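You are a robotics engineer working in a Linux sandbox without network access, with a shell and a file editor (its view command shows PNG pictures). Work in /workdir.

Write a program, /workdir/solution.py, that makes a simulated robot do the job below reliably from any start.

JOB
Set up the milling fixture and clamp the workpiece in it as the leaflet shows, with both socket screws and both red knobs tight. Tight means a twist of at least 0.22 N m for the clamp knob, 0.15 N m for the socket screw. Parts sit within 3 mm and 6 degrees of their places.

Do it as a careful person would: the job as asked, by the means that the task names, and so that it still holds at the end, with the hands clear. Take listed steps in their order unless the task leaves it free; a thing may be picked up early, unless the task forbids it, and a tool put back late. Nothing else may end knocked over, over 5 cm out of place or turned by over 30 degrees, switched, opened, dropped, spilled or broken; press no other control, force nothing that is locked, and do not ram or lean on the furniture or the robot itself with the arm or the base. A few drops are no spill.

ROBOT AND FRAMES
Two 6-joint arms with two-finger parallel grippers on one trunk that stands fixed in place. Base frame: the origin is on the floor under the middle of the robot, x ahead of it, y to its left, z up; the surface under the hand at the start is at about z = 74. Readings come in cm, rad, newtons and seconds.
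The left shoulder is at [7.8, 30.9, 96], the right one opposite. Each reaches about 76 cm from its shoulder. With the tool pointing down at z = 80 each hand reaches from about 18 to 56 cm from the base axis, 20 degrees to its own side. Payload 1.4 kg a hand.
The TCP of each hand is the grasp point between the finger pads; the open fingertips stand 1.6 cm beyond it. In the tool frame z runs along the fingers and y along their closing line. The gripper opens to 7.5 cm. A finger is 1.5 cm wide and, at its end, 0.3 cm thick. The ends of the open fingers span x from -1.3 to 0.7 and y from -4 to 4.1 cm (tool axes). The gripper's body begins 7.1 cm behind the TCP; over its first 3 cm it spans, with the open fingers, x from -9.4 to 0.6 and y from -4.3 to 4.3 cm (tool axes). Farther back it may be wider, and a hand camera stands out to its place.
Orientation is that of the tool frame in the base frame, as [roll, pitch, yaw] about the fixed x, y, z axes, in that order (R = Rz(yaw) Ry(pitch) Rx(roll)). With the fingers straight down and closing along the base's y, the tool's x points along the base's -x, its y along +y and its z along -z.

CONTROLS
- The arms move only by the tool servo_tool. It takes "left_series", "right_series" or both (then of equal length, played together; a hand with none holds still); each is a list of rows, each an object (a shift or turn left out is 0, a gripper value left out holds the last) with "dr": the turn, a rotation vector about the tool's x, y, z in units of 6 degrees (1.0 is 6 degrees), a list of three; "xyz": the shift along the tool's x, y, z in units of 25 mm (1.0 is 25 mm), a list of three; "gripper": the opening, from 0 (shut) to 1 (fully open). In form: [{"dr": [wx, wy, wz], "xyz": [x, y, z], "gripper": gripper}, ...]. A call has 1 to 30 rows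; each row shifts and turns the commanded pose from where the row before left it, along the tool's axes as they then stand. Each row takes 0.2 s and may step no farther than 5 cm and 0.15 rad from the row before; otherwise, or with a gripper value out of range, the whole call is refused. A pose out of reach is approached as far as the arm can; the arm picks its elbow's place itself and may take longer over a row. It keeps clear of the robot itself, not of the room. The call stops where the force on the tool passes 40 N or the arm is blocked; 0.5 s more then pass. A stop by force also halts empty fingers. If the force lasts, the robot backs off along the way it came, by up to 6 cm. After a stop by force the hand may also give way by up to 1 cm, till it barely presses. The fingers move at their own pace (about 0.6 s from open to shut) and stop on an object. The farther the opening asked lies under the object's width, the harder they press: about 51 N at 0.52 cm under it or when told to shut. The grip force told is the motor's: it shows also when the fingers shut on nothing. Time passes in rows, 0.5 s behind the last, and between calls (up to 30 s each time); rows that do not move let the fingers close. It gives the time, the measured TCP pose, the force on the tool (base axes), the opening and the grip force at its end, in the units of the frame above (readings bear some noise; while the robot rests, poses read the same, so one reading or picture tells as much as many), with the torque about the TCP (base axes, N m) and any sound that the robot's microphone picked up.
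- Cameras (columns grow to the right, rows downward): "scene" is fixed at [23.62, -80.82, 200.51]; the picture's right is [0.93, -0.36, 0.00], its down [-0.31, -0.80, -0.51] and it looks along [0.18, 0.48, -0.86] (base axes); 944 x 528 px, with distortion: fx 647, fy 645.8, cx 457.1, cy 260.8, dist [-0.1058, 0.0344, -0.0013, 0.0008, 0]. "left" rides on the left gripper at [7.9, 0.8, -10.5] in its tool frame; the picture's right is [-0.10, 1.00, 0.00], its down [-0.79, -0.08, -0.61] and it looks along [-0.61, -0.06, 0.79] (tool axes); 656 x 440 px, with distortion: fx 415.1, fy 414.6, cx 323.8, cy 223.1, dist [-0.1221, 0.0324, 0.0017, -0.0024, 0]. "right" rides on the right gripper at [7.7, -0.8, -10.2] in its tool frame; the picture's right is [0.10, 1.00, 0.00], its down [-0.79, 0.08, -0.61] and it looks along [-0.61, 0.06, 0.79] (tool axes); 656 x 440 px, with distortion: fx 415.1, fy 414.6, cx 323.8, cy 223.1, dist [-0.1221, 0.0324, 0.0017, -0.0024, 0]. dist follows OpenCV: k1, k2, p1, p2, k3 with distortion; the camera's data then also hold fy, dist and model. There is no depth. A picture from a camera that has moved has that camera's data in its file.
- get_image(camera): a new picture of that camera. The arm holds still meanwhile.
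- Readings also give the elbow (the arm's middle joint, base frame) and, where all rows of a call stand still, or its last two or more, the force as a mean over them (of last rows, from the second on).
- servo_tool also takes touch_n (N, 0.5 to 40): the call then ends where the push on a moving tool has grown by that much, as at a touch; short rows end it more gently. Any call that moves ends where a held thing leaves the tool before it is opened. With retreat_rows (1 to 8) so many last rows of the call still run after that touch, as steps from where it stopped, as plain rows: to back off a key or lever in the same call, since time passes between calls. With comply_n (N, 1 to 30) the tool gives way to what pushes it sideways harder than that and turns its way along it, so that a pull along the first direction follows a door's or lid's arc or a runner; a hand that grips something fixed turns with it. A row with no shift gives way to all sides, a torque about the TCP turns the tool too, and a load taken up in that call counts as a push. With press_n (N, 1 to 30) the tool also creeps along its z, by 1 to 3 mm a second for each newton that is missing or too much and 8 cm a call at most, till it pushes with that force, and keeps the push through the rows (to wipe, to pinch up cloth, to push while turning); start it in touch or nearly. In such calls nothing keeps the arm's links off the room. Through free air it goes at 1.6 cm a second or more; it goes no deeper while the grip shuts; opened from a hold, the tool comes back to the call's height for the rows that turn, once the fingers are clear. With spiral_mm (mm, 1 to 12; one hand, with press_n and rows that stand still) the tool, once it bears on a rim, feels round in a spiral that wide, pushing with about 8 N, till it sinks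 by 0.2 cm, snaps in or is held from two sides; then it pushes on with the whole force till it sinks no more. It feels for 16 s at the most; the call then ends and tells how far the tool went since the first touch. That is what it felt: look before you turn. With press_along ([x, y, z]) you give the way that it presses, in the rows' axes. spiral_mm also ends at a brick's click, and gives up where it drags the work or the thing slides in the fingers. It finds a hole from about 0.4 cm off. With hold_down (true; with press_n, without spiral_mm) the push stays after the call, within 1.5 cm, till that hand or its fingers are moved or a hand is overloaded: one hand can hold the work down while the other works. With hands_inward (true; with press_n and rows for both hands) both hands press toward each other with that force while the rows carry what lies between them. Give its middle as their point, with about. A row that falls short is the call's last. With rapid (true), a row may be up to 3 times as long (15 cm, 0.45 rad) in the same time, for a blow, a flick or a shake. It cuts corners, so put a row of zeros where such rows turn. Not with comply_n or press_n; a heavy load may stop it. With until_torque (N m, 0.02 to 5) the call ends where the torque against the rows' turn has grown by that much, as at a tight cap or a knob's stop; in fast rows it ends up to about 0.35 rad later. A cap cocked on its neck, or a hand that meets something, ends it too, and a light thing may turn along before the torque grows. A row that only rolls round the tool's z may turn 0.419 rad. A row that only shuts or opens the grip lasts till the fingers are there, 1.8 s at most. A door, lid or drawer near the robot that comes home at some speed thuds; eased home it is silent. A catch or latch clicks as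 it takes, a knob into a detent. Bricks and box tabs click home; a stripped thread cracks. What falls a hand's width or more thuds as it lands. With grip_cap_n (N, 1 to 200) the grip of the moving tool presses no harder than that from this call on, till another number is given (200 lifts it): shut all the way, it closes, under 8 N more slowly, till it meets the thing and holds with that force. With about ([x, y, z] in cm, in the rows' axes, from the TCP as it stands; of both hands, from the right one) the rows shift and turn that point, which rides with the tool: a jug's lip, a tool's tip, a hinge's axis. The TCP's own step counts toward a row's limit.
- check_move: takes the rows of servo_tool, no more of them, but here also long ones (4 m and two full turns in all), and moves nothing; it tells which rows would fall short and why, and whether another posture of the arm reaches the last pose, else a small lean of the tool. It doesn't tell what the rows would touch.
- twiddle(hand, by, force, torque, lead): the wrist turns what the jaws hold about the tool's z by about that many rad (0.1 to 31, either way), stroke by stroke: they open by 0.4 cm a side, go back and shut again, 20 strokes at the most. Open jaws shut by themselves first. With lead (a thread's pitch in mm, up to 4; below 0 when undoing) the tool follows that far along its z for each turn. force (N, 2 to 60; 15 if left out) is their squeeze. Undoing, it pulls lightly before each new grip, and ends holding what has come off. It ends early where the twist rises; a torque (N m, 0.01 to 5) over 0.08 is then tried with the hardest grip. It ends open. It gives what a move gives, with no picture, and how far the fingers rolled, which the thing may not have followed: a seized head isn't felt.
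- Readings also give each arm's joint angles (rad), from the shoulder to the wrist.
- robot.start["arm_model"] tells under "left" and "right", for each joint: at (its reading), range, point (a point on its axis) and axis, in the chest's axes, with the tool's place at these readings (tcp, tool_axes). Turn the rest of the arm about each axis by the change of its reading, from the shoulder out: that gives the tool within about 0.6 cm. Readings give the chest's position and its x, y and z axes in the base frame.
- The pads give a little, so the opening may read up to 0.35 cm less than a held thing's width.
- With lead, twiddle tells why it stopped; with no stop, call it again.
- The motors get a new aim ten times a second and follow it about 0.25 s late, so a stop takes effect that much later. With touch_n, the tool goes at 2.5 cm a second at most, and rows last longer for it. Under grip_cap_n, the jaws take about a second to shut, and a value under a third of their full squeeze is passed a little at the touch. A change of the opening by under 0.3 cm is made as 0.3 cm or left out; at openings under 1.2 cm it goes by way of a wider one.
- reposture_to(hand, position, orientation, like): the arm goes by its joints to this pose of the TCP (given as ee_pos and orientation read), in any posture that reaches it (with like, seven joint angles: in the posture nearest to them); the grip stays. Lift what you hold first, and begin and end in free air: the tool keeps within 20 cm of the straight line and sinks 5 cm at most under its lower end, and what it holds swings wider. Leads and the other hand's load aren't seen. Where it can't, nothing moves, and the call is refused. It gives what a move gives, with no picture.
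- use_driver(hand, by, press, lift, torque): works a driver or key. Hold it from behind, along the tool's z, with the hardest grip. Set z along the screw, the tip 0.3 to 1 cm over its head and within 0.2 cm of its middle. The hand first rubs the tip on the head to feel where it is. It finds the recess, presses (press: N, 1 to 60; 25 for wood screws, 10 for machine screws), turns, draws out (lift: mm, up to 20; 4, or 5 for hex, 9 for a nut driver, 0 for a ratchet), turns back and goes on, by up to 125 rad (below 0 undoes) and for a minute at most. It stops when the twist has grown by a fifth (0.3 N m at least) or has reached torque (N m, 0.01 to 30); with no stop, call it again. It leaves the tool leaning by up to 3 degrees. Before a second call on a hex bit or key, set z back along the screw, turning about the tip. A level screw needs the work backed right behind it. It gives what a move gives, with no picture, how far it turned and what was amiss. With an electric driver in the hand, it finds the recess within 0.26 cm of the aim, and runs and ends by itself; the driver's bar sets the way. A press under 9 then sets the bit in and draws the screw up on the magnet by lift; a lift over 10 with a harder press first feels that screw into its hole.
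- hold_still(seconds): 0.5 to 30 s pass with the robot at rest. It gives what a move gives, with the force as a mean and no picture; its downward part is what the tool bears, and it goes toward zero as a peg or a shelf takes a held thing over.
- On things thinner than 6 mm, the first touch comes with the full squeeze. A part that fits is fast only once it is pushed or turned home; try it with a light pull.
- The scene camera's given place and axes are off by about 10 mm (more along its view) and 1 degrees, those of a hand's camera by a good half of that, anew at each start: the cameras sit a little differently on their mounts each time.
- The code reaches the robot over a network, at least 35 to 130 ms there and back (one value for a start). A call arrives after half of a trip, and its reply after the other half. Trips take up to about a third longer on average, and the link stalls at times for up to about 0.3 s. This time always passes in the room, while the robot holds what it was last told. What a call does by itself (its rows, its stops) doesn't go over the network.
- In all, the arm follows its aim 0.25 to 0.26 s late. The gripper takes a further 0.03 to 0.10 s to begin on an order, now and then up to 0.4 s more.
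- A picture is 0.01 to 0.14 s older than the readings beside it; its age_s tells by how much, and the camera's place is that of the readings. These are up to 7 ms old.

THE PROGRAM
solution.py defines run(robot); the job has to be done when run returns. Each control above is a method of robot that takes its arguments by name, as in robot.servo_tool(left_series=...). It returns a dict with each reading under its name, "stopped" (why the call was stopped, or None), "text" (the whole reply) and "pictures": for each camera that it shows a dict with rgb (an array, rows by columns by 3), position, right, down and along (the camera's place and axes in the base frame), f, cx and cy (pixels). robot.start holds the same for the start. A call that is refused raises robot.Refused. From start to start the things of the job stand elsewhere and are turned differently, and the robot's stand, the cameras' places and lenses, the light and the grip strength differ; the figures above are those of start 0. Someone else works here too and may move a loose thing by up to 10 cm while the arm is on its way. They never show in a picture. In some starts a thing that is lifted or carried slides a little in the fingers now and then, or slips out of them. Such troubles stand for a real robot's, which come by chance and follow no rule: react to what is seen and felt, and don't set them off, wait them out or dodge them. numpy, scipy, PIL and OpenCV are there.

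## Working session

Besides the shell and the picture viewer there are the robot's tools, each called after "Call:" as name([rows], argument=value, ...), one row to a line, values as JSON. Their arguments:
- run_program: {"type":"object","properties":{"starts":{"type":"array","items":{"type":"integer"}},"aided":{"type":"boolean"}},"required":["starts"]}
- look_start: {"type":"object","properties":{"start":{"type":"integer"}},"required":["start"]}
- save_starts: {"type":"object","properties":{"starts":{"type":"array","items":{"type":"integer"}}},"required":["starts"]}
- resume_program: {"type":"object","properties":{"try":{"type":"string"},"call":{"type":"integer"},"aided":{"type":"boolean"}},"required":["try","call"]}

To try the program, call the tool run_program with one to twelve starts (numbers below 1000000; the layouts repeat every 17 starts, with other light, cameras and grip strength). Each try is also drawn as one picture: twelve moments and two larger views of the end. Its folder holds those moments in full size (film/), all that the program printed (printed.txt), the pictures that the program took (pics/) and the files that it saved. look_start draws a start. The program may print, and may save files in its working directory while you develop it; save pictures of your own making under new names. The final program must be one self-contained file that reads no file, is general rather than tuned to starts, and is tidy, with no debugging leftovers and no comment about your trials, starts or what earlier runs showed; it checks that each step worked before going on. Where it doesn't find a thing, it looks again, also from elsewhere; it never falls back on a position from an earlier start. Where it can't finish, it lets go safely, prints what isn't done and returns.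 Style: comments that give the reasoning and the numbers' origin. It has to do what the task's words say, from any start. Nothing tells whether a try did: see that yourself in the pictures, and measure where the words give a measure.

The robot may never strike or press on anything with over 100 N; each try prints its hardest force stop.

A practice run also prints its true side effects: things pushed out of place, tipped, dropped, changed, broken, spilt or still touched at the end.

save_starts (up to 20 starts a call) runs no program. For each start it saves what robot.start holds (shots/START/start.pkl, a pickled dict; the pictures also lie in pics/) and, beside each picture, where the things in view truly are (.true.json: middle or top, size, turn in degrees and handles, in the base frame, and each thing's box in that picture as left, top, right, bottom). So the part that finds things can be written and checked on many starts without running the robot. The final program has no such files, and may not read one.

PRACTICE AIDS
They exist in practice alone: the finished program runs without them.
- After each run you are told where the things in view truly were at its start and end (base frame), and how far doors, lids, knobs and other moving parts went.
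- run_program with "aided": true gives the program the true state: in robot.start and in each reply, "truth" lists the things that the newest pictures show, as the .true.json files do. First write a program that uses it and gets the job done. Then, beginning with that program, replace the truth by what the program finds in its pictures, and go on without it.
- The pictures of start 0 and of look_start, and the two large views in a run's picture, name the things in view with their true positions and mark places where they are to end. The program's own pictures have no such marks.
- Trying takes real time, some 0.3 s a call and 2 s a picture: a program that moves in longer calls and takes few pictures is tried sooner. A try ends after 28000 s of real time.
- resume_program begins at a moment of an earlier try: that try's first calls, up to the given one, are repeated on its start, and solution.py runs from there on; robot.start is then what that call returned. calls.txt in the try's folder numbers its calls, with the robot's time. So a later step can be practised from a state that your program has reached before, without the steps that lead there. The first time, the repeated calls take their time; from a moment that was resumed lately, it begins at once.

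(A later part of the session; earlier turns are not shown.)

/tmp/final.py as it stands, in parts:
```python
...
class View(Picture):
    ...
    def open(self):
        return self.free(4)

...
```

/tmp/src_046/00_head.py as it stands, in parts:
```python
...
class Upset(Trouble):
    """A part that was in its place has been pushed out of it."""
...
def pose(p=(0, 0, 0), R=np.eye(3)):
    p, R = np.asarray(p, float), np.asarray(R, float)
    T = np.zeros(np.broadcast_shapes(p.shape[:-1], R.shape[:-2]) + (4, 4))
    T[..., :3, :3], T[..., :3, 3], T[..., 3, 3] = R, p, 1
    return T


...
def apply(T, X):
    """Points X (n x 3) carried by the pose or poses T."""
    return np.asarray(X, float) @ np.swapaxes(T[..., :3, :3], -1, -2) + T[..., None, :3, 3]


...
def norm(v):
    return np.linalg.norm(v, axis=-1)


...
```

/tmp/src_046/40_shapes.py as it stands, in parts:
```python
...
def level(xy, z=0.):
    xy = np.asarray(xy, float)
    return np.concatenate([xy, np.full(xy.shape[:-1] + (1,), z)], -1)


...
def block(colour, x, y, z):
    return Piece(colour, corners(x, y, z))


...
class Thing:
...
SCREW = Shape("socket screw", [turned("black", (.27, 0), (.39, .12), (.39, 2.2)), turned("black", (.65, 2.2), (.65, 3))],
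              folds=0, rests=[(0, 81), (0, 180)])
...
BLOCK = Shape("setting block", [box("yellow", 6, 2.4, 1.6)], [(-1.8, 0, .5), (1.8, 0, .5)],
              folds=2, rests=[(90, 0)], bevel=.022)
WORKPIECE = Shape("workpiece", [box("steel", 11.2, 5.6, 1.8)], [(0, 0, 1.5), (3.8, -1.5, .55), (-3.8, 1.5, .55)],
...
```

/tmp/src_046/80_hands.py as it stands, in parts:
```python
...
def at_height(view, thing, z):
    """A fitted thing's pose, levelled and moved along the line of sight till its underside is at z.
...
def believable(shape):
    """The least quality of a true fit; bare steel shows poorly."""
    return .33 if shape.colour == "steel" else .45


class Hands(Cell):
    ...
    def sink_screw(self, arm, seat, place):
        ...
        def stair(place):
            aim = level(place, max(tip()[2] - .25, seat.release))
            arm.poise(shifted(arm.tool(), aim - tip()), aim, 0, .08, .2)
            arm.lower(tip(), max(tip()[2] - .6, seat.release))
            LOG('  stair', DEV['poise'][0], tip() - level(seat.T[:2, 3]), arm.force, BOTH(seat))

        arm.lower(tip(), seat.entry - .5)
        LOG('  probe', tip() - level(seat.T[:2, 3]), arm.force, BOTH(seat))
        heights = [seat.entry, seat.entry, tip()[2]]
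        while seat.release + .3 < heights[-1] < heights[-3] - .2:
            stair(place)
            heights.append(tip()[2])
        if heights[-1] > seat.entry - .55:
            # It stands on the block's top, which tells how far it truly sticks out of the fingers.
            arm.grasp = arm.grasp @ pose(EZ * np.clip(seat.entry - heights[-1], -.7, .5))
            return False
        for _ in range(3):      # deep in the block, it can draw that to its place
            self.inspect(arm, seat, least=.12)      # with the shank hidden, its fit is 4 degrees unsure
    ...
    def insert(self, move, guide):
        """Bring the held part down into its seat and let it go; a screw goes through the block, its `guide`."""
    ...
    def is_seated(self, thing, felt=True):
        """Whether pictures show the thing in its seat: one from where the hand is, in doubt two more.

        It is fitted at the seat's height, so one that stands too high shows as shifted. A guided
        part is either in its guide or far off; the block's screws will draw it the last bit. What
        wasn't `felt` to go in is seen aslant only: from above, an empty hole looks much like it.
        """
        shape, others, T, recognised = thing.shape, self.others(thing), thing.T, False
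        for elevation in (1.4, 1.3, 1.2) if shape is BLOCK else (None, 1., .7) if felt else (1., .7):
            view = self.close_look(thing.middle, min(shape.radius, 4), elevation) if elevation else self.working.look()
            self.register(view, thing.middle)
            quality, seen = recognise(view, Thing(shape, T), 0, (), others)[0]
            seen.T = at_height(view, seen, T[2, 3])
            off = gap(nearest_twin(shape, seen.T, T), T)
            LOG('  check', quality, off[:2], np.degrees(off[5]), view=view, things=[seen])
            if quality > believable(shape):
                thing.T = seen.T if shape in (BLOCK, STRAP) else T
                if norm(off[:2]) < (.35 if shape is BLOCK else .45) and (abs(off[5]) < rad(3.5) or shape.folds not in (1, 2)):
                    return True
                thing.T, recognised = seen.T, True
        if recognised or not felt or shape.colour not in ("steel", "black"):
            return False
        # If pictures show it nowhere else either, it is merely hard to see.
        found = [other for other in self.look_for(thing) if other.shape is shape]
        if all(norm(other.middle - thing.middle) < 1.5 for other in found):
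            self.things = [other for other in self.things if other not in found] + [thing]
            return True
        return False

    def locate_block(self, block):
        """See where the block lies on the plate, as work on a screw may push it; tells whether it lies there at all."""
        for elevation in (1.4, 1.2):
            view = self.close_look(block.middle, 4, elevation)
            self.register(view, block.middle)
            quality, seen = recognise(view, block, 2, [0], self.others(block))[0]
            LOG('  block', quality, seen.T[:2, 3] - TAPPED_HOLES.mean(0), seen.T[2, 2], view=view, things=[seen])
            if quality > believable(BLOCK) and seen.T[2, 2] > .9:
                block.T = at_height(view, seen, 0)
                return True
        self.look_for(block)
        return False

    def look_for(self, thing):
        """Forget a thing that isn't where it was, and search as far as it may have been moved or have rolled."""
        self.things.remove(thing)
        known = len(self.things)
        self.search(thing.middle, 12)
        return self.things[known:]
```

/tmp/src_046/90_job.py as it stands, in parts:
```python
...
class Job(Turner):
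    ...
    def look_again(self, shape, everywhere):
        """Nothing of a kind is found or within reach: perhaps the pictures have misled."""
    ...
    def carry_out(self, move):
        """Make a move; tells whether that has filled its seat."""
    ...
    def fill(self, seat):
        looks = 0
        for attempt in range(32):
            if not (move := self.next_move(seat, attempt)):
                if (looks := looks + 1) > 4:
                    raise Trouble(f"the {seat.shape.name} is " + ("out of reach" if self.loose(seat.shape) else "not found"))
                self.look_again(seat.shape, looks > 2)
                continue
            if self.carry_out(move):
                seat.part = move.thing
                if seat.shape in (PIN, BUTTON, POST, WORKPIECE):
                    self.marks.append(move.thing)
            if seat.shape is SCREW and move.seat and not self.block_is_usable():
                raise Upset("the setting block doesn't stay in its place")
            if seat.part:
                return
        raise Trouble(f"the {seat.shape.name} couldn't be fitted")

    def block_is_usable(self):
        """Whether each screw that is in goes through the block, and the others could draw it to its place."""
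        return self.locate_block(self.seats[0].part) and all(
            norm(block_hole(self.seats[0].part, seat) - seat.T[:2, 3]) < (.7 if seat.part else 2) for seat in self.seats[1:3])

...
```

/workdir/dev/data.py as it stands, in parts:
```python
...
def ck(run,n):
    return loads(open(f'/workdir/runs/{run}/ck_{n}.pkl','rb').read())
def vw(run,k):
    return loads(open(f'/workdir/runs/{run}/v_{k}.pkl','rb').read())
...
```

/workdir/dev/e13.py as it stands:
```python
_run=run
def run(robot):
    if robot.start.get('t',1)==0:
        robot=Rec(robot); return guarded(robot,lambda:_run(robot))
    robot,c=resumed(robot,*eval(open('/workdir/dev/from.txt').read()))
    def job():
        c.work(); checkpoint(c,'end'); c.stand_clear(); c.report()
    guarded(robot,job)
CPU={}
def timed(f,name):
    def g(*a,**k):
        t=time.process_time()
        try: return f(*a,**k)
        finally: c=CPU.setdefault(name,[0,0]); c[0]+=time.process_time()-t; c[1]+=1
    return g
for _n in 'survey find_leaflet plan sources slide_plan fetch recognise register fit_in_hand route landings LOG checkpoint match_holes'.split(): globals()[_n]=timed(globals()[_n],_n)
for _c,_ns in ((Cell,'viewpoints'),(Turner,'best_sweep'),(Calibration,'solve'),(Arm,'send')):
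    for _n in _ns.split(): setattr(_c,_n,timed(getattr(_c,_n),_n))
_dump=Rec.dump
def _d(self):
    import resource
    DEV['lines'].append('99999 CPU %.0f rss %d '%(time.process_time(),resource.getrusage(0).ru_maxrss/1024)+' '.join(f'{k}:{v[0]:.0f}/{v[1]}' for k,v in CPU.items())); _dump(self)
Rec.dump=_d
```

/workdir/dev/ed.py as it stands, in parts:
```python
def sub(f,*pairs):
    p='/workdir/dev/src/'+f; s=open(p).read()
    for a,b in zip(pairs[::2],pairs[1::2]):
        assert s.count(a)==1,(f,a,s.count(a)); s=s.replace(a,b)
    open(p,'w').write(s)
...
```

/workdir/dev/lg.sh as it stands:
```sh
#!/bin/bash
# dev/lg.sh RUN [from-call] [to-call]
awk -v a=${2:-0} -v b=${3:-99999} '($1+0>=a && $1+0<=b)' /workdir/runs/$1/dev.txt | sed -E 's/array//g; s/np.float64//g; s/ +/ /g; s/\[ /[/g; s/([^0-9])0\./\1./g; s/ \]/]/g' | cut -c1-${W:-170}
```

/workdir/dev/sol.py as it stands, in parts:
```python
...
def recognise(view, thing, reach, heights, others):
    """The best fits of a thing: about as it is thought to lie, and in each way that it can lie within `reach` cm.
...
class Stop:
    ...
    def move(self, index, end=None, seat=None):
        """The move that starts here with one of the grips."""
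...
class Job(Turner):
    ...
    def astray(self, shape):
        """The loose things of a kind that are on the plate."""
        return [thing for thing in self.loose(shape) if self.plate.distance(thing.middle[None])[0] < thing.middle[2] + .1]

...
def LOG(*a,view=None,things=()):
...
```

```bash
cd /workdir && cat > /tmp/e.py <<'EOF'
import sys; sys.path.insert(0,'dev')
from ed import *
sub('80_hands.py','''                block.T = at_height(view, seen, 0)
                return True
        self.look_for(block)
        return False
''','''                block.T = at_height(view, seen, 0)
                self.note_screws(view, block)
                return True
        self.look_for(block)
        return False

    def note_screws(self, view, block):
        """A screw that stands in one of the block's holes has gone along with it. An empty hole fits with 0.33 at most."""
        for hole in apply(block.T, level(np.array(BLOCK.holes)[:, :2])):
            away = lambda thing: norm((thing.T[:3, 3] - hole)[:2])
            screw = min((thing for thing in self.things if thing.shape is SCREW and away(thing) < 2.5), key=away, default=None)
            if screw and away(screw) < .6:
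                continue
            if recognise(view, Thing(SCREW, pose(hole)), 0, (), [block])[0][0] > believable(SCREW):
                LOG('TROUBLE a screw stands in the block', hole, screw and away(screw))
                if screw:
                    screw.T = pose(hole)
                else:
                    self.things.append(Thing(SCREW, pose(hole)))
''')
sub('80_hands.py','''        if recognised or not felt or shape.colour not in ("steel", "black"):''','''        if recognised or not felt or shape is SCREW or shape.colour not in ("steel", "black"):''')
sub('80_hands.py','''        heights = [seat.entry, seat.entry, tip()[2]]
''','''        heights = [seat.entry + .1, seat.entry, tip()[2]]       # a tip on the hole's chamfer is worth one stair
''')
sub('40_shapes.py','bevel=.022','bevel=.015')
sub('90_job.py','''                self.look_again(seat.shape, looks > 2)
                continue
            if self.carry_out(move):''','''                self.look_again(seat.shape, looks > 2)
            elif self.carry_out(move):''')
sub('90_job.py','''            if seat.shape is SCREW and move.seat and not self.block_is_usable():
                raise Upset("the setting block doesn't stay in its place")
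            if seat.part:''','''            if seat.shape is SCREW and (not move or move.seat) and not self.block_is_usable():
                raise Upset("the setting block doesn't stay in its place")
            if seat.part:''')
EOF
python3 /tmp/e.py; cat dev/ed.py; grep -n "class Upset\|class Dropped\|class NoWay\|class Trouble" -A2 dev/src/00_head.py; grep -n "class Seat" -A45 dev/src/*.py | cut -d- -f3- | head -80; W=140 dev/lg.sh 046_start97 300 480; ls runs/046_start97 | head -30
```

```text
def sub(f,*pairs):
    p='/workdir/dev/src/'+f; s=open(p).read()
    for a,b in zip(pairs[::2],pairs[1::2]):
        assert s.count(a)==1,(f,a,s.count(a)); s=s.replace(a,b)
    open(p,'w').write(s)
def cut(f,a,b,new):
    p='/workdir/dev/src/'+f; s=open(p).read()
    i=s.index(a); j=s.index(b,i+1) if b else len(s); open(p,'w').write(s[:i]+new+s[j:])
18:class Trouble(Exception):
19-    """A step didn't work; the message says which."""
20-
--
22:class NoWay(Trouble):
23-    """The arm can't get to a pose without touching something."""
24-
--
26:class Upset(Trouble):
27-    """A part that was in its place has been pushed out of it."""
28-
--
30:class Dropped(Trouble):
31-    """The part has slipped out of the fingers."""
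32-
dev/src/72_grips.py:103:class Seat(Thing):
    """A part's place. Coming down, the part meets its guide at the height `entry` and is let go
    at `release`. A threaded one then rests at `start`, and is screwed down from there."""

    def __init__(self, shape, place, z, entry, start=None, release=None, yaw=0):
        super().__init__(shape, pose(level(place, z), turn(2, rad(yaw))))
        self.entry, self.start = entry, start or z
        self.release = release or self.start
        # What is set down is pressed a little; what falls the last bit may be held that much too low.
        self.aim, self.lowest = (release, release - .4) if release else (self.start - .35, self.start)
        self.part, self.caught, self.turns = None, False, 0.

    def at(self, z):
        return shifted(self.T, EZ * (z - self.T[2, 3]))


def leaflet_steps():
    """The places, in the leaflet's order.

    The collars stand 1.2 cm high and carry the workpiece (1.8 cm), on which the straps
    (1.2 cm) and then the washers (0.8 cm) lie.
    """
    pegs = lambda shape, holes: [Seat(shape, hole, -1.2, 0) for hole in holes]
    return [[Seat(BLOCK, TAPPED_HOLES.mean(0), 0, 0, yaw=90)],
            [Seat(SCREW, hole, -.6, 1.6, start=-.1, release=.3) for hole in TAPPED_HOLES],
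            pegs(PIN, PIN_HOLES) + pegs(BUTTON, BUTTON_HOLES),
            pegs(BALL, BALL_HOLES) + pegs(POST, POST_HOLES),
            [Seat(WORKPIECE, (0, 0), 1.2, 2.7, yaw=90)],
            [Seat(STRAP, stud, 3, STUD_TOP, yaw=-90 * np.sign(stud[1])) for stud in STUDS],
            [Seat(WASHER, stud, 4.2, STUD_TOP, release=4.7) for stud in STUDS],
            [Seat(KNOB, stud, 5, STUD_TOP, start=5.72) for stud in STUDS]]


 300 520 TROUBLE the socket screw won't go in
 306 532 hand .79 [-.1 -.09 2.61] reg 0 .00 [-.01 -.01 -.] at ERR[.15 .14 .08] y23 t84 #17
 308 536 laid [-.24 -.14 .04 -.01 . -.]
 315 549 block .91 [.05 -.1] 1.00 ERR[-.16 -.09 .17] y-86 t0 #18
 321 562 sight socket screw right cost 6.2 r0 lean 39 q [.76 .76 .48] off [-.03 -.04 -.02] ERR[.13 .02 .08] y22 t82 #19
 327 572 grip miss [-.1 .15 .19] opening 1.15
 334 586 hand .82 [.04 .09 1.8] reg 170 .97 [.03 -.02 -.17] at [. -.09 1.54] ERR[.27 .02 -.06] y-141 t2 #20
 342 596 poise 8 [.05 .06] [. -. -.2] 1.78
 343 599 probe [-.04 .01 1.56] [-1.3 . 2.7] S[-.3 . 1.6]t2 B[.2 . -.]y4t0
 346 602 hand .85 [.03 -. -.71] reg 169 .97 [. -.05 -.06] at [-.26 -.16 1.54] ERR[.15 .06 -.06] y-141 t2 #21
 350 608 poise 4 [-.02 .04] [-.5 -.4 -.] 2.19
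 352 609 hand .82 [.07 -.07 .97] reg 166 .95 [.03 -.07 -.1] at [.49 .47 2.15] ERR[.16 .06 -.05] y-141 t3 #22
 357 616 poise 5 [-.04 .03] [. .1 -.] 1.88
 358 618 probe [-.05 -.02 1.37] [.3 -.3 .8] S[-.2 . 1.3]t1 B[.1 . -.]y5t0
 361 623 stair 2 [.04 -.03 1.07] [. 1.2 1.5] S[-.1 . 1.]t1 B[.1 . -.]y5t0
 364 627 stair 2 [-.03 -.04 .66] [-2. 1.1 1.4] S[-.2 .1 .6]t1 B[.1 . -.]y5t0
 370 635 stair 5 [.09 .04 .47] [-.8 -.4 .8] S[-. .1 .4]t1 B[.1 .1 -.]y5t0
 372 636 hand .00 [. . .] reg 101 .66 [-.15 -.08 -.08] at [-.11 .09 -1.19] ERR[-.1 -.02 .01] y-141 t1 #23
 377 643 let go S[-. . -.1]t0 B[.1 . -.]y5t0
 379 645 check .63 [-. -.] .00 ERR[-. -. -.] y-156 t0 #24
 382 650 block .90 [.05 .02] 1.00 ERR[-.06 .02 .13] y-85 t0 #25
 382 650 == ck 382 socket screw
 387 678 sight socket screw right slide 28.4 lean 58 q [.75 .75 .18] off [.6 -.37 -.05] ERR[12.46 -46.42 -2.85] y-156 t0 #26
 393 688 pressed [.02 .11 .4] [-.7 .4 .1]
 394 695 slid [-10.25 -10.25 .] [-10.3 -10.31 -.08] [3.1 -2.7 -1.3] want [10.02 -49.29] -.00
 398 700 sight socket screw right slide 28.4 lean 58 q [.05 .02 .02] off [4.42 3.35 .93] ERR[6.38 -52.6 -1.87] y-156 t0 #27
 414 724 survey screw:.65[19. -41.]
 421 747 sight socket screw right slide 28.1 lean 61 q [.78 .78 .24] off [.5 -.27 -.04] ERR[12.92 -47.64 -2.84] y-156 t0 #28
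 426 763 sight socket screw right slide 28.1 lean 64 q [.81 .81 .28] off [-.05 -.17 .05] ERR[13.11 -47.65 -2.84] y-156 t0 #29
 431 781 sight socket screw right slide 29.0 lean 62 q [.77 .77 .23] off [-.3 -.18 .05] ERR[13.05 -47.66 -2.83] y-156 t0 #30
 437 792 pressed [.14 . .71] [-2. .6 1.1]
 439 799 slid [-10.25 -10.25 .] [-10.27 -10.26 .09] [2.6 -1.7 -1.6] want [11.26 -50.13] -.00
 443 804 sight socket screw right slide 29.0 lean 63 q [.04 .02 .01] off [1.66 3.07 .98] ERR[5.11 -54.3 -1.9] y-156 t0 #31
 462 831 survey screw:.63[18.7 -42.6]
 468 848 sight socket screw right slide 25.5 lean 62 q [.75 .75 .19] off [.63 -.11 -.05] ERR[12.75 -49.12 -2.85] y-156 t0 #32
 473 861 sight socket screw right slide 27.2 lean 62 q [.8 .79 .24] off [.01 -.22 .02] ERR[12.97 -49.13 -2.87] y-156 t0 #33
 477 868 pressed [.01 .04 .27] [-3.4 1. 1.6]
 479 876 slid [-12.56 -7.25 .] [-12.39 -7.48 .27] [3.1 -1.8 -1.3] want [8.5 -48.48] -.00
calls.txt
ck_136.pkl
ck_1450.pkl
ck_180.pkl
ck_382.pkl
ck_706.pkl
ck_779.pkl
ck_931.pkl
dev.txt
film
film.png
log.pkl
o_1.jpg
o_10.jpg
o_11.jpg
o_12.jpg
o_13.jpg
o_14.jpg
o_15.jpg
o_16.jpg
o_17.jpg
o_18.jpg
o_19.jpg
o_2.jpg
o_20.jpg
o_21.jpg
o_22.jpg
o_23.jpg
o_24.jpg
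o_25.jpg
```

```bash
cd /workdir && W=140 dev/lg.sh 046_start97 700 1000; head -5 runs/046_start97/calls.txt | cut -c1-250; ls runs/046_start97 | grep -v '^o_' 
```

```text
 703 1270 survey 
 706 1276 block .78 [-.84 .14] 1.00 ERR[-.05 .04 .17] y-116 t0 #51
 706 1276 TROUBLE the setting block doesn't stay in its place
 706 1276 == ck 706 setting block
 711 1291 sight socket screw right fetch lean 37 q [.62 .56 .42] off [-.17 -.01 .11] ERR[-.17 -.01 .11] y-156 t0 #52
 716 1300 grip miss [.15 -.01 .06] opening 1.12
 723 1316 hand .81 [-.09 .07 -1.17] reg 0 .00 [-.01 -. -.] at ERR[.06 .15 .02] y10 t81 #53
 725 1319 laid [.39 .2 1.23 -.01 -.02 .01]
 736 1340 sight socket screw right fetch lean 36 q [.62 .6 .59] off [1.42 1.43 -1.86] ERR[14.42 24.83 1.04] y3 t81 #54
 741 1350 sight setting block right cost 4.3 r0 lean 42 q [.69 .63 .29] off [-.1 .11 .05] ERR[-.04 -.01 .05] y-116 t0 #55
 746 1359 grip miss [.2 -.01 .01] opening 5.92
 752 1368 hand .81 [-.25 .21 -.6] reg 139 .72 [-.12 -.12 -.07] at [-.15 -.33 .68] ERR[.15 -.02 -.02] y-90 t1 #56
 754 1371 poise 2 [.04 -.02] [.6 .3 -.1] .99
 755 1374 probe [.13 -.11 .03] [-1.7 -.1 4.1]
 757 1375 hand .74 [-.1 .05 -2.85] reg 0 .00 [-.12 -.12 -.07] at ERR[.2 -.07 -.06] y-90 t2 #57
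 759 1377 hand .74 [-.01 .02 -.03] reg 125 .69 [-.15 -.06 -.08] at [.23 -. .03] ERR[.19 -.01 -.07] y-90 t2 #58
 759 1377 square [.23 -. .03] .18
 764 1384 hand .78 [-.02 .04 .11] reg 133 .73 [-.2 -.1 -.08] at [.17 -.02 -.02] ERR[.26 -.03 -.02] y-90 t1 #59
 764 1384 square [.17 -.02 -.02] .21
 771 1392 hand .89 [.01 -.01 -.06] reg 134 .71 [-.17 -.09 -.07] at [.03 -.01 .14] ERR[.23 -.03 -.06] y-90 t2 #60
 771 1392 square [.03 -.01 .14] .03
 779 1403 check .85 [-.04 -.13] .07 ERR[.06 -.03 .] y-90 t0 #61
 779 1403 == ck 779 socket screw
 785 1448 sight socket screw right cost 6.3 r0 lean 39 q [.75 .75 .51] off [.35 -.76 .04] ERR[.13 .04 .11] y3 t81 #62
 791 1458 grip miss [-.03 .1 .1] opening 1.18
 798 1472 hand .71 [-.23 -.21 1.83] reg 154 .88 [.04 -.09 -.14] at [-.25 -.29 1.81] ERR[-.28 .01 .31] y-162 t13 #63
 805 1482 poise 7 [-.01 .07] [-.1 .1 -.1] 1.36
 806 1484 probe [.1 .02 1.93] [-1.3 -.8 2.5] S[.3 .1 1.6]t16 B[-. -.1 -.]y0t0
 810 1488 hand .55 [-.09 -.21 3.92] reg 156 .89 [-.01 -.13 -.07] at [-.21 -.01 2.28] ERR[-.3 -. .18] y-161 t16 #64
 816 1496 poise 6 [-.01 -.06] [-.3 . -.1] 1.76
 818 1498 hand .63 [.02 -.08 1.73] reg 157 .90 [-. -.1 -.13] at [.27 .17 1.7] ERR[-.31 -.04 .2] y-161 t21 #65
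 823 1504 poise 5 [-.04 -.01] [.2 -. .1] 1.74
 824 1507 probe [-.02 -.13 1.82] [-.5 -.9 2.8] S[.3 . 1.6]t21 B[-. -.1 -.]y0t0
 827 1510 hand .55 [-.07 -.09 -.22] reg 157 .90 [-.03 -.13 -.04] at [-.52 -.29 1.42] ERR[-.4 -.08 .02] y-160 t21 #66
 836 1522 poise 9 [.01 -.06] [-.2 -.3 -.2] 1.37
 837 1524 probe [-.19 -.21 1.75] [-2.4 -.7 2.7] S[.1 -.1 1.6]t21 B[-. -.1 -.]y-1t0
 841 1528 hand .67 [-.22 -.13 .27] reg 153 .87 [-.06 -.18 -.04] at [-.34 -.42 1.76] ERR[-.33 -.09 .16] y-160 t21 #67
 844 1533 poise 3 [-.03 .01] [-.1 -.3 .1] 1.38
 846 1534 hand .71 [.15 -.09 4.24] reg 159 .91 [-.07 -.16 -.1] at [.39 .16 1.25] ERR[-.43 -.05 .05] y-160 t23 #68
 854 1544 poise 8 [.03 .02] [-.5 .1 -.1] 1.69
 855 1547 probe [.22 -.04 1.71] [-2. -1.4 3.5] S[.6 .1 1.6]t25 B[-. -.1 -.]y-1t0
 858 1550 hand .54 [-.17 .03 .79] reg 156 .89 [-.07 -.15 -.02] at [.26 -.02 1.73] ERR[-.2 -.09 .03] y-158 t25 #69
 860 1553 poise 2 [.02 .] [-.3 .5 .1] 1.56
 861 1556 probe [-.48 -.12 1.71] [-1.2 -.7 3.] S[-.2 .1 1.5]t25 B[-. -.1 -.]y-1t0
 863 1558 TROUBLE the socket screw won't go in
 868 1571 hand .55 [-.14 .01 .03] reg 0 .00 [-.01 -.02 -.] at ERR[.06 .08 .31] y-44 t55 #70
 870 1575 laid [.13 -.3 .74 -.03 -. .01]
 879 1592 block .83 [-.03 -.04] 1.00 ERR[-.04 .05 .14] y-91 t0 #71
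 886 1636 sight socket screw right cost 8.2 r0 lean 27 q [.78 .78 .4] off [-.32 -.31 .02] ERR[.1 -.01 .08] y-138 t81 #72
 894 1649 grip miss [.08 -.01 -.04] opening 1.16
 900 1662 hand .76 [-.07 .03 1.49] reg 133 .80 [.04 -.01 -.12] at [-.15 -.05 1.64] ERR[.21 .08 -.06] y-151 t1 #73
 903 1666 poise 3 [-.02 .02] [-.1 . .1] 1.78
 904 1669 probe [.02 -.1 1.61] [-.6 -.5 2.4] S[-.2 -.2 1.6]t1 B[-. -.1 -.]y-1t0
 907 1672 hand .78 [-.05 .05 -.33] reg 94 .56 [-.05 -.05 -.02] at [-.21 -.17 1.7] ERR[.19 .11 -.1] y-151 t0 #74
 911 1677 poise 4 [-.01 .01] [.4 .1 -.] 1.67
 913 1679 hand .79 [-. .02 .6] reg 100 .61 [-.04 -.07 -.07] at [.53 .11 1.58] ERR[.19 .19 -.02] y-151 t2 #75
 913 1679 poise 0 [.01 .02] [.1 .4 -.] 1.58
 914 1682 probe [.16 -.08 1.24] [-1.1 -1.4 .9] S[-.1 -.2 1.2]t1 B[-. -.1 -.]y0t0
 915 1684 stair 0 [-.08 -.21 .43] [-1.9 .5 .1] S[-.3 -.3 .4]t0 B[-.1 -.2 -.]y3t0
 917 1685 hand .00 [. . .] reg 129 .71 [-.09 -.08 -.05] at [-.19 -.21 -1.2] ERR[.15 .2 .] y-151 t0 #76
 919 1688 stair 1 [.04 -.05 .18] [-1.9 -1.3 .4] S[-.2 -.2 .1]t1 B[-. -.2 -.]y1t0
 921 1690 hand .00 [. . .] reg 121 .68 [-.09 -.08 -.05] at [-.07 -.04 -1.47] ERR[.16 .15 .02] y-151 t1 #77
 926 1696 let go S[-. . -.1]t0 B[-. .1 -.]y-3t0
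 928 1698 check .66 [.01 .02] .00 ERR[.01 .02 -.] y-159 t0 #78
 931 1704 block .84 [-.07 .09] 1.00 ERR[-.08 -.02 .11] y-93 t0 #79
 931 1704 == ck 931 socket screw
 948 1760 survey 
1 0.9 s servo_tool
2 4.3 s servo_tool
3 5.2 s reposture_to
4 6.0 s servo_tool
5 9.4 s servo_tool
calls.txt
ck_136.pkl
ck_1450.pkl
ck_180.pkl
ck_382.pkl
ck_706.pkl
ck_779.pkl
ck_931.pkl
dev.txt
film
film.png
log.pkl
pics
printed.txt
search_414.pkl
search_462.pkl
search_499.pkl
search_537.pkl
solution.py
v_1.pkl
v_10.pkl
v_11.pkl
v_12.pkl
v_13.pkl
v_14.pkl
v_15.pkl
v_16.pkl
v_17.pkl
v_18.pkl
v_19.pkl
v_2.pkl
v_20.pkl
v_21.pkl
v_22.pkl
v_23.pkl
v_24.pkl
v_25.pkl
v_26.pkl
v_27.pkl
v_28.pkl
v_29.pkl
v_3.pkl
v_30.pkl
v_31.pkl
v_32.pkl
v_33.pkl
v_34.pkl
v_35.pkl
v_36.pkl
v_37.pkl
v_38.pkl
v_39.pkl
v_4.pkl
v_40.pkl
v_41.pkl
v_42.pkl
v_43.pkl
v_44.pkl
v_45.pkl
v_46.pkl
v_47.pkl
v_48.pkl
v_49.pkl
v_5.pkl
v_50.pkl
v_51.pkl
v_52.pkl
v_53.pkl
v_54.pkl
v_55.pkl
v_56.pkl
v_57.pkl
v_58.pkl
v_59.pkl
v_6.pkl
v_60.pkl
v_61.pkl
v_62.pkl
v_63.pkl
v_64.pkl
v_65.pkl
v_66.pkl
v_67.pkl
v_68.pkl
v_69.pkl
v_7.pkl
v_70.pkl
v_71.pkl
v_72.pkl
v_73.pkl
v_74.pkl
v_75.pkl
v_76.pkl
v_77.pkl
v_78.pkl
v_79.pkl
v_8.pkl
v_9.pkl
```

```bash
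cd /workdir && dev/build.sh dev/rec.py dev/e13.py && cat dev/data.py && cat > dev/t62.py <<'EOF'
from data import *
import sol
sol.LOG=lambda *a,**k: print(*a)
for n,k in ((706,51),(931,79),(382,25)):
    c=ck('046_start97',n); v,th=vw('046_start97',k); b=th[0]; b.T=at_height(v,b,0)
    print(n,[t.T[:3,3].round(1) for t in c.things if t.shape is SCREW])
    c.note_screws(v,b)
    print('  ->',[t.T[:3,3].round(1) for t in c.things if t.shape is SCREW], [c.astray(SCREW).__len__()])
EOF
python3 dev/t62.py; python3 dev/final.py /tmp/final.py
```

```text
from replay import *
import json
from sol import *
import sol
EX,EY=np.eye(3)[:2]
np.set_printoptions(precision=2, suppress=True, linewidth=200)
def shot(f):
    j=json.load(open(f[:-4]+'.json')); j['rgb']=cv2.imread(f)[:,:,::-1].copy(); return j
def load(d):
    r=Replay(d); c=Cell(r); V,truth=pickle.load(open(d+'/views.pkl','rb')); views=[]
    for v in V:
        arm=c.arms[v['side']=='left']; w=View(arm,shot(v['file'])); w.links,w.opening=v['links'],v['opening']; w.file=v['file']; views.append(w)
    return c,views,truth
def grid(ims,n):
    ims=list(ims)
    while len(ims)%n: ims.append(ims[0]*0)
    return np.vstack([np.hstack(ims[i:i+n]) for i in range(0,len(ims),n)])
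def save(f,im): cv2.imwrite(f,np.clip(im,0,255).astype(np.uint8)[:,:,::-1])
def calibrated(d):
    """cell with a calibration like the program's (cached), views"""
    c,views,truth=load(d); f=d+'/cal.pkl'
    if os.path.exists(f):
        c.calibration.sights,c.calibration.tips,c.calibration.values=pickle.load(open(f,'rb')); c.calibration.misses(c.calibration.values)
    else:
        for arm in c.arms:
            own=[v for v in views if v.arm is arm]
            if len(own)<8: continue
            c.calibration.tips[arm.side]=fingertip_pixels(own[:13])
            for v in own[:26]:
                if len(c.calibration.sights[arm.side])<13: c.learn_from(v)
            c.calibration.solve()
        pickle.dump((c.calibration.sights,c.calibration.tips,c.calibration.values),open(f,'wb'))
    return c,views
def crop(v,p,half,n=240):
    """upright virtual close-up of point p, +-half cm"""
    C=v.camera; z=unit(p-C[:3,3]); x=np.cross(z,EZ); x=unit(x) if norm(x)>.05 else EY; y=np.cross(z,x)
    g=np.linspace(-half,half,n); X=p+g[None,:,None]*x+g[:,None,None]*y
    U=v.project(X.reshape(-1,3)).reshape(n,n,2).astype(np.float32)
    return cv2.remap(v.rgb,U,None,cv2.INTER_CUBIC)
SH={'rest button':BUTTON,'heel post':POST,'shoulder pin':PIN,'tooling ball':BALL,'socket screw':SCREW,'thick washer':WASHER,'clamp knob':KNOB,'setting block':BLOCK,'aluminum workpiece':WORKPIECE,'strap clamp':STRAP,'plug block':PLUG_BLOCK,'key block':KEY_BLOCK,'yellow hex key':KEY}
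def true_things(s):
    from truth import truth
    out=[]
    for t in truth(s):
        if t['name'] not in SH: continue
        sh=SH[t['name']]; R=turn(2,rad(t['yaw']+180*(sh is STRAP)))@turn(1,rad(t['tilt']))
        out.append(Thing(sh,pose(t['c']-R@sh.middle,R)))
    return out
def overlay(v,camera,things,p,half,n=240,gamma=.7,others=()):
    z=unit(p-camera[:3,3]); x=np.cross(z,EZ); x=unit(x) if norm(x)>.05 else EY; y=np.cross(z,x)
    g=np.linspace(-half,half,n); X=p+g[None,:,None]*x+g[:,None,None]*y
    U=v.pixels(apply(inv(camera),X.reshape(-1,3))).reshape(n,n,2).astype(np.float32)
    im=(255*(cv2.remap(v.rgb,U,None,cv2.INTER_CUBIC)/255.)**gamma).astype(np.uint8)
    for t in things:
        X=shown_edges(v,t,others)[0]-camera[:3,3]; X=X/(X@z)[:,None]*norm(p-camera[:3,3])
        for a,b in np.c_[X@x,X@y]: 
            i,j=int(round((b/half+1)*(n-1)/2)),int(round((a/half+1)*(n-1)/2))
            if 0<=i<n-1 and 0<=j<n-1: im[i:i+2,j:j+2]=(255,0,255)
    return im
def ck(run,n):
    return loads(open(f'/workdir/runs/{run}/ck_{n}.pkl','rb').read())
def vw(run,k):
    return loads(open(f'/workdir/runs/{run}/v_{k}.pkl','rb').read())
def drawn(view,things,extra=None,txt='',size=(260,220)):
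    im=cv2.resize(view.rgb,None,fx=2,fy=2,interpolation=cv2.INTER_CUBIC); im=(255*(im/255.)**.7).astype(np.uint8)
    for t in things:
        for u,v in shown_edges(view,t)[1]*2+.5: im[max(int(v),0):int(v)+2,max(int(u),0):int(u)+2]=(255,0,255)
    if extra is not None:
        for u,v in view.project(extra[view.shows(extra)])*2+.5: im[max(int(v),0):int(v)+2,max(int(u),0):int(u)+2]=(0,255,0)
    u,v=(view.project([things[0].middle])[0]*2).astype(int); a,b=size
    u,v=np.clip(u,a,im.shape[1]-a),np.clip(v,b,im.shape[0]-b)
    im=np.ascontiguousarray(im[v-b:v+b,u-a:u+a]); cv2.putText(im,txt,(5,20),0,.6,(255,255,0),2); return im
706 [array([ 6.6,  6.4, -0.1]), array([ 6.6,  2.8, -0.1])]
TROUBLE a screw stands in the block [5.07 3.06 0.  ] 1.5557980863969127
  -> [array([ 6.6,  6.4, -0.1]), array([5.1, 3.1, 0. ])] [2]
931 [array([ 6.6,  6.4, -0.1]), array([ 8. ,  4.2, -2. ])]
TROUBLE a screw stands in the block [ 6.54  2.87 -0.  ] 2.0091302688832084
  -> [array([ 6.6,  6.4, -0.1]), array([ 6.5,  2.9, -0. ])] [1]
382 [array([ 19.9, -39.4,  -1.6]), array([ 6.6,  6.4, -0.1])]
  -> [array([ 19.9, -39.4,  -1.6]), array([ 6.6,  6.4, -0.1])] [0]
LEFT 548 def open(self):
undefined set()
2814 lines; over 130: 11 longest 146
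```

```bash
cd /workdir && cp -r dev/src /tmp/src_047 && python3 dev/final.py && python3 -c "import ast;ast.parse(open('solution.py').read())" && cp solution.py /tmp/final_047.py && free -m | head -2
```

```text
LEFT 548 def open(self):
undefined set()
2814 lines; over 130: 11 longest 146
               total        used        free      shared  buff/cache   available
Mem:            3984         467        3330          13         474        3517
```

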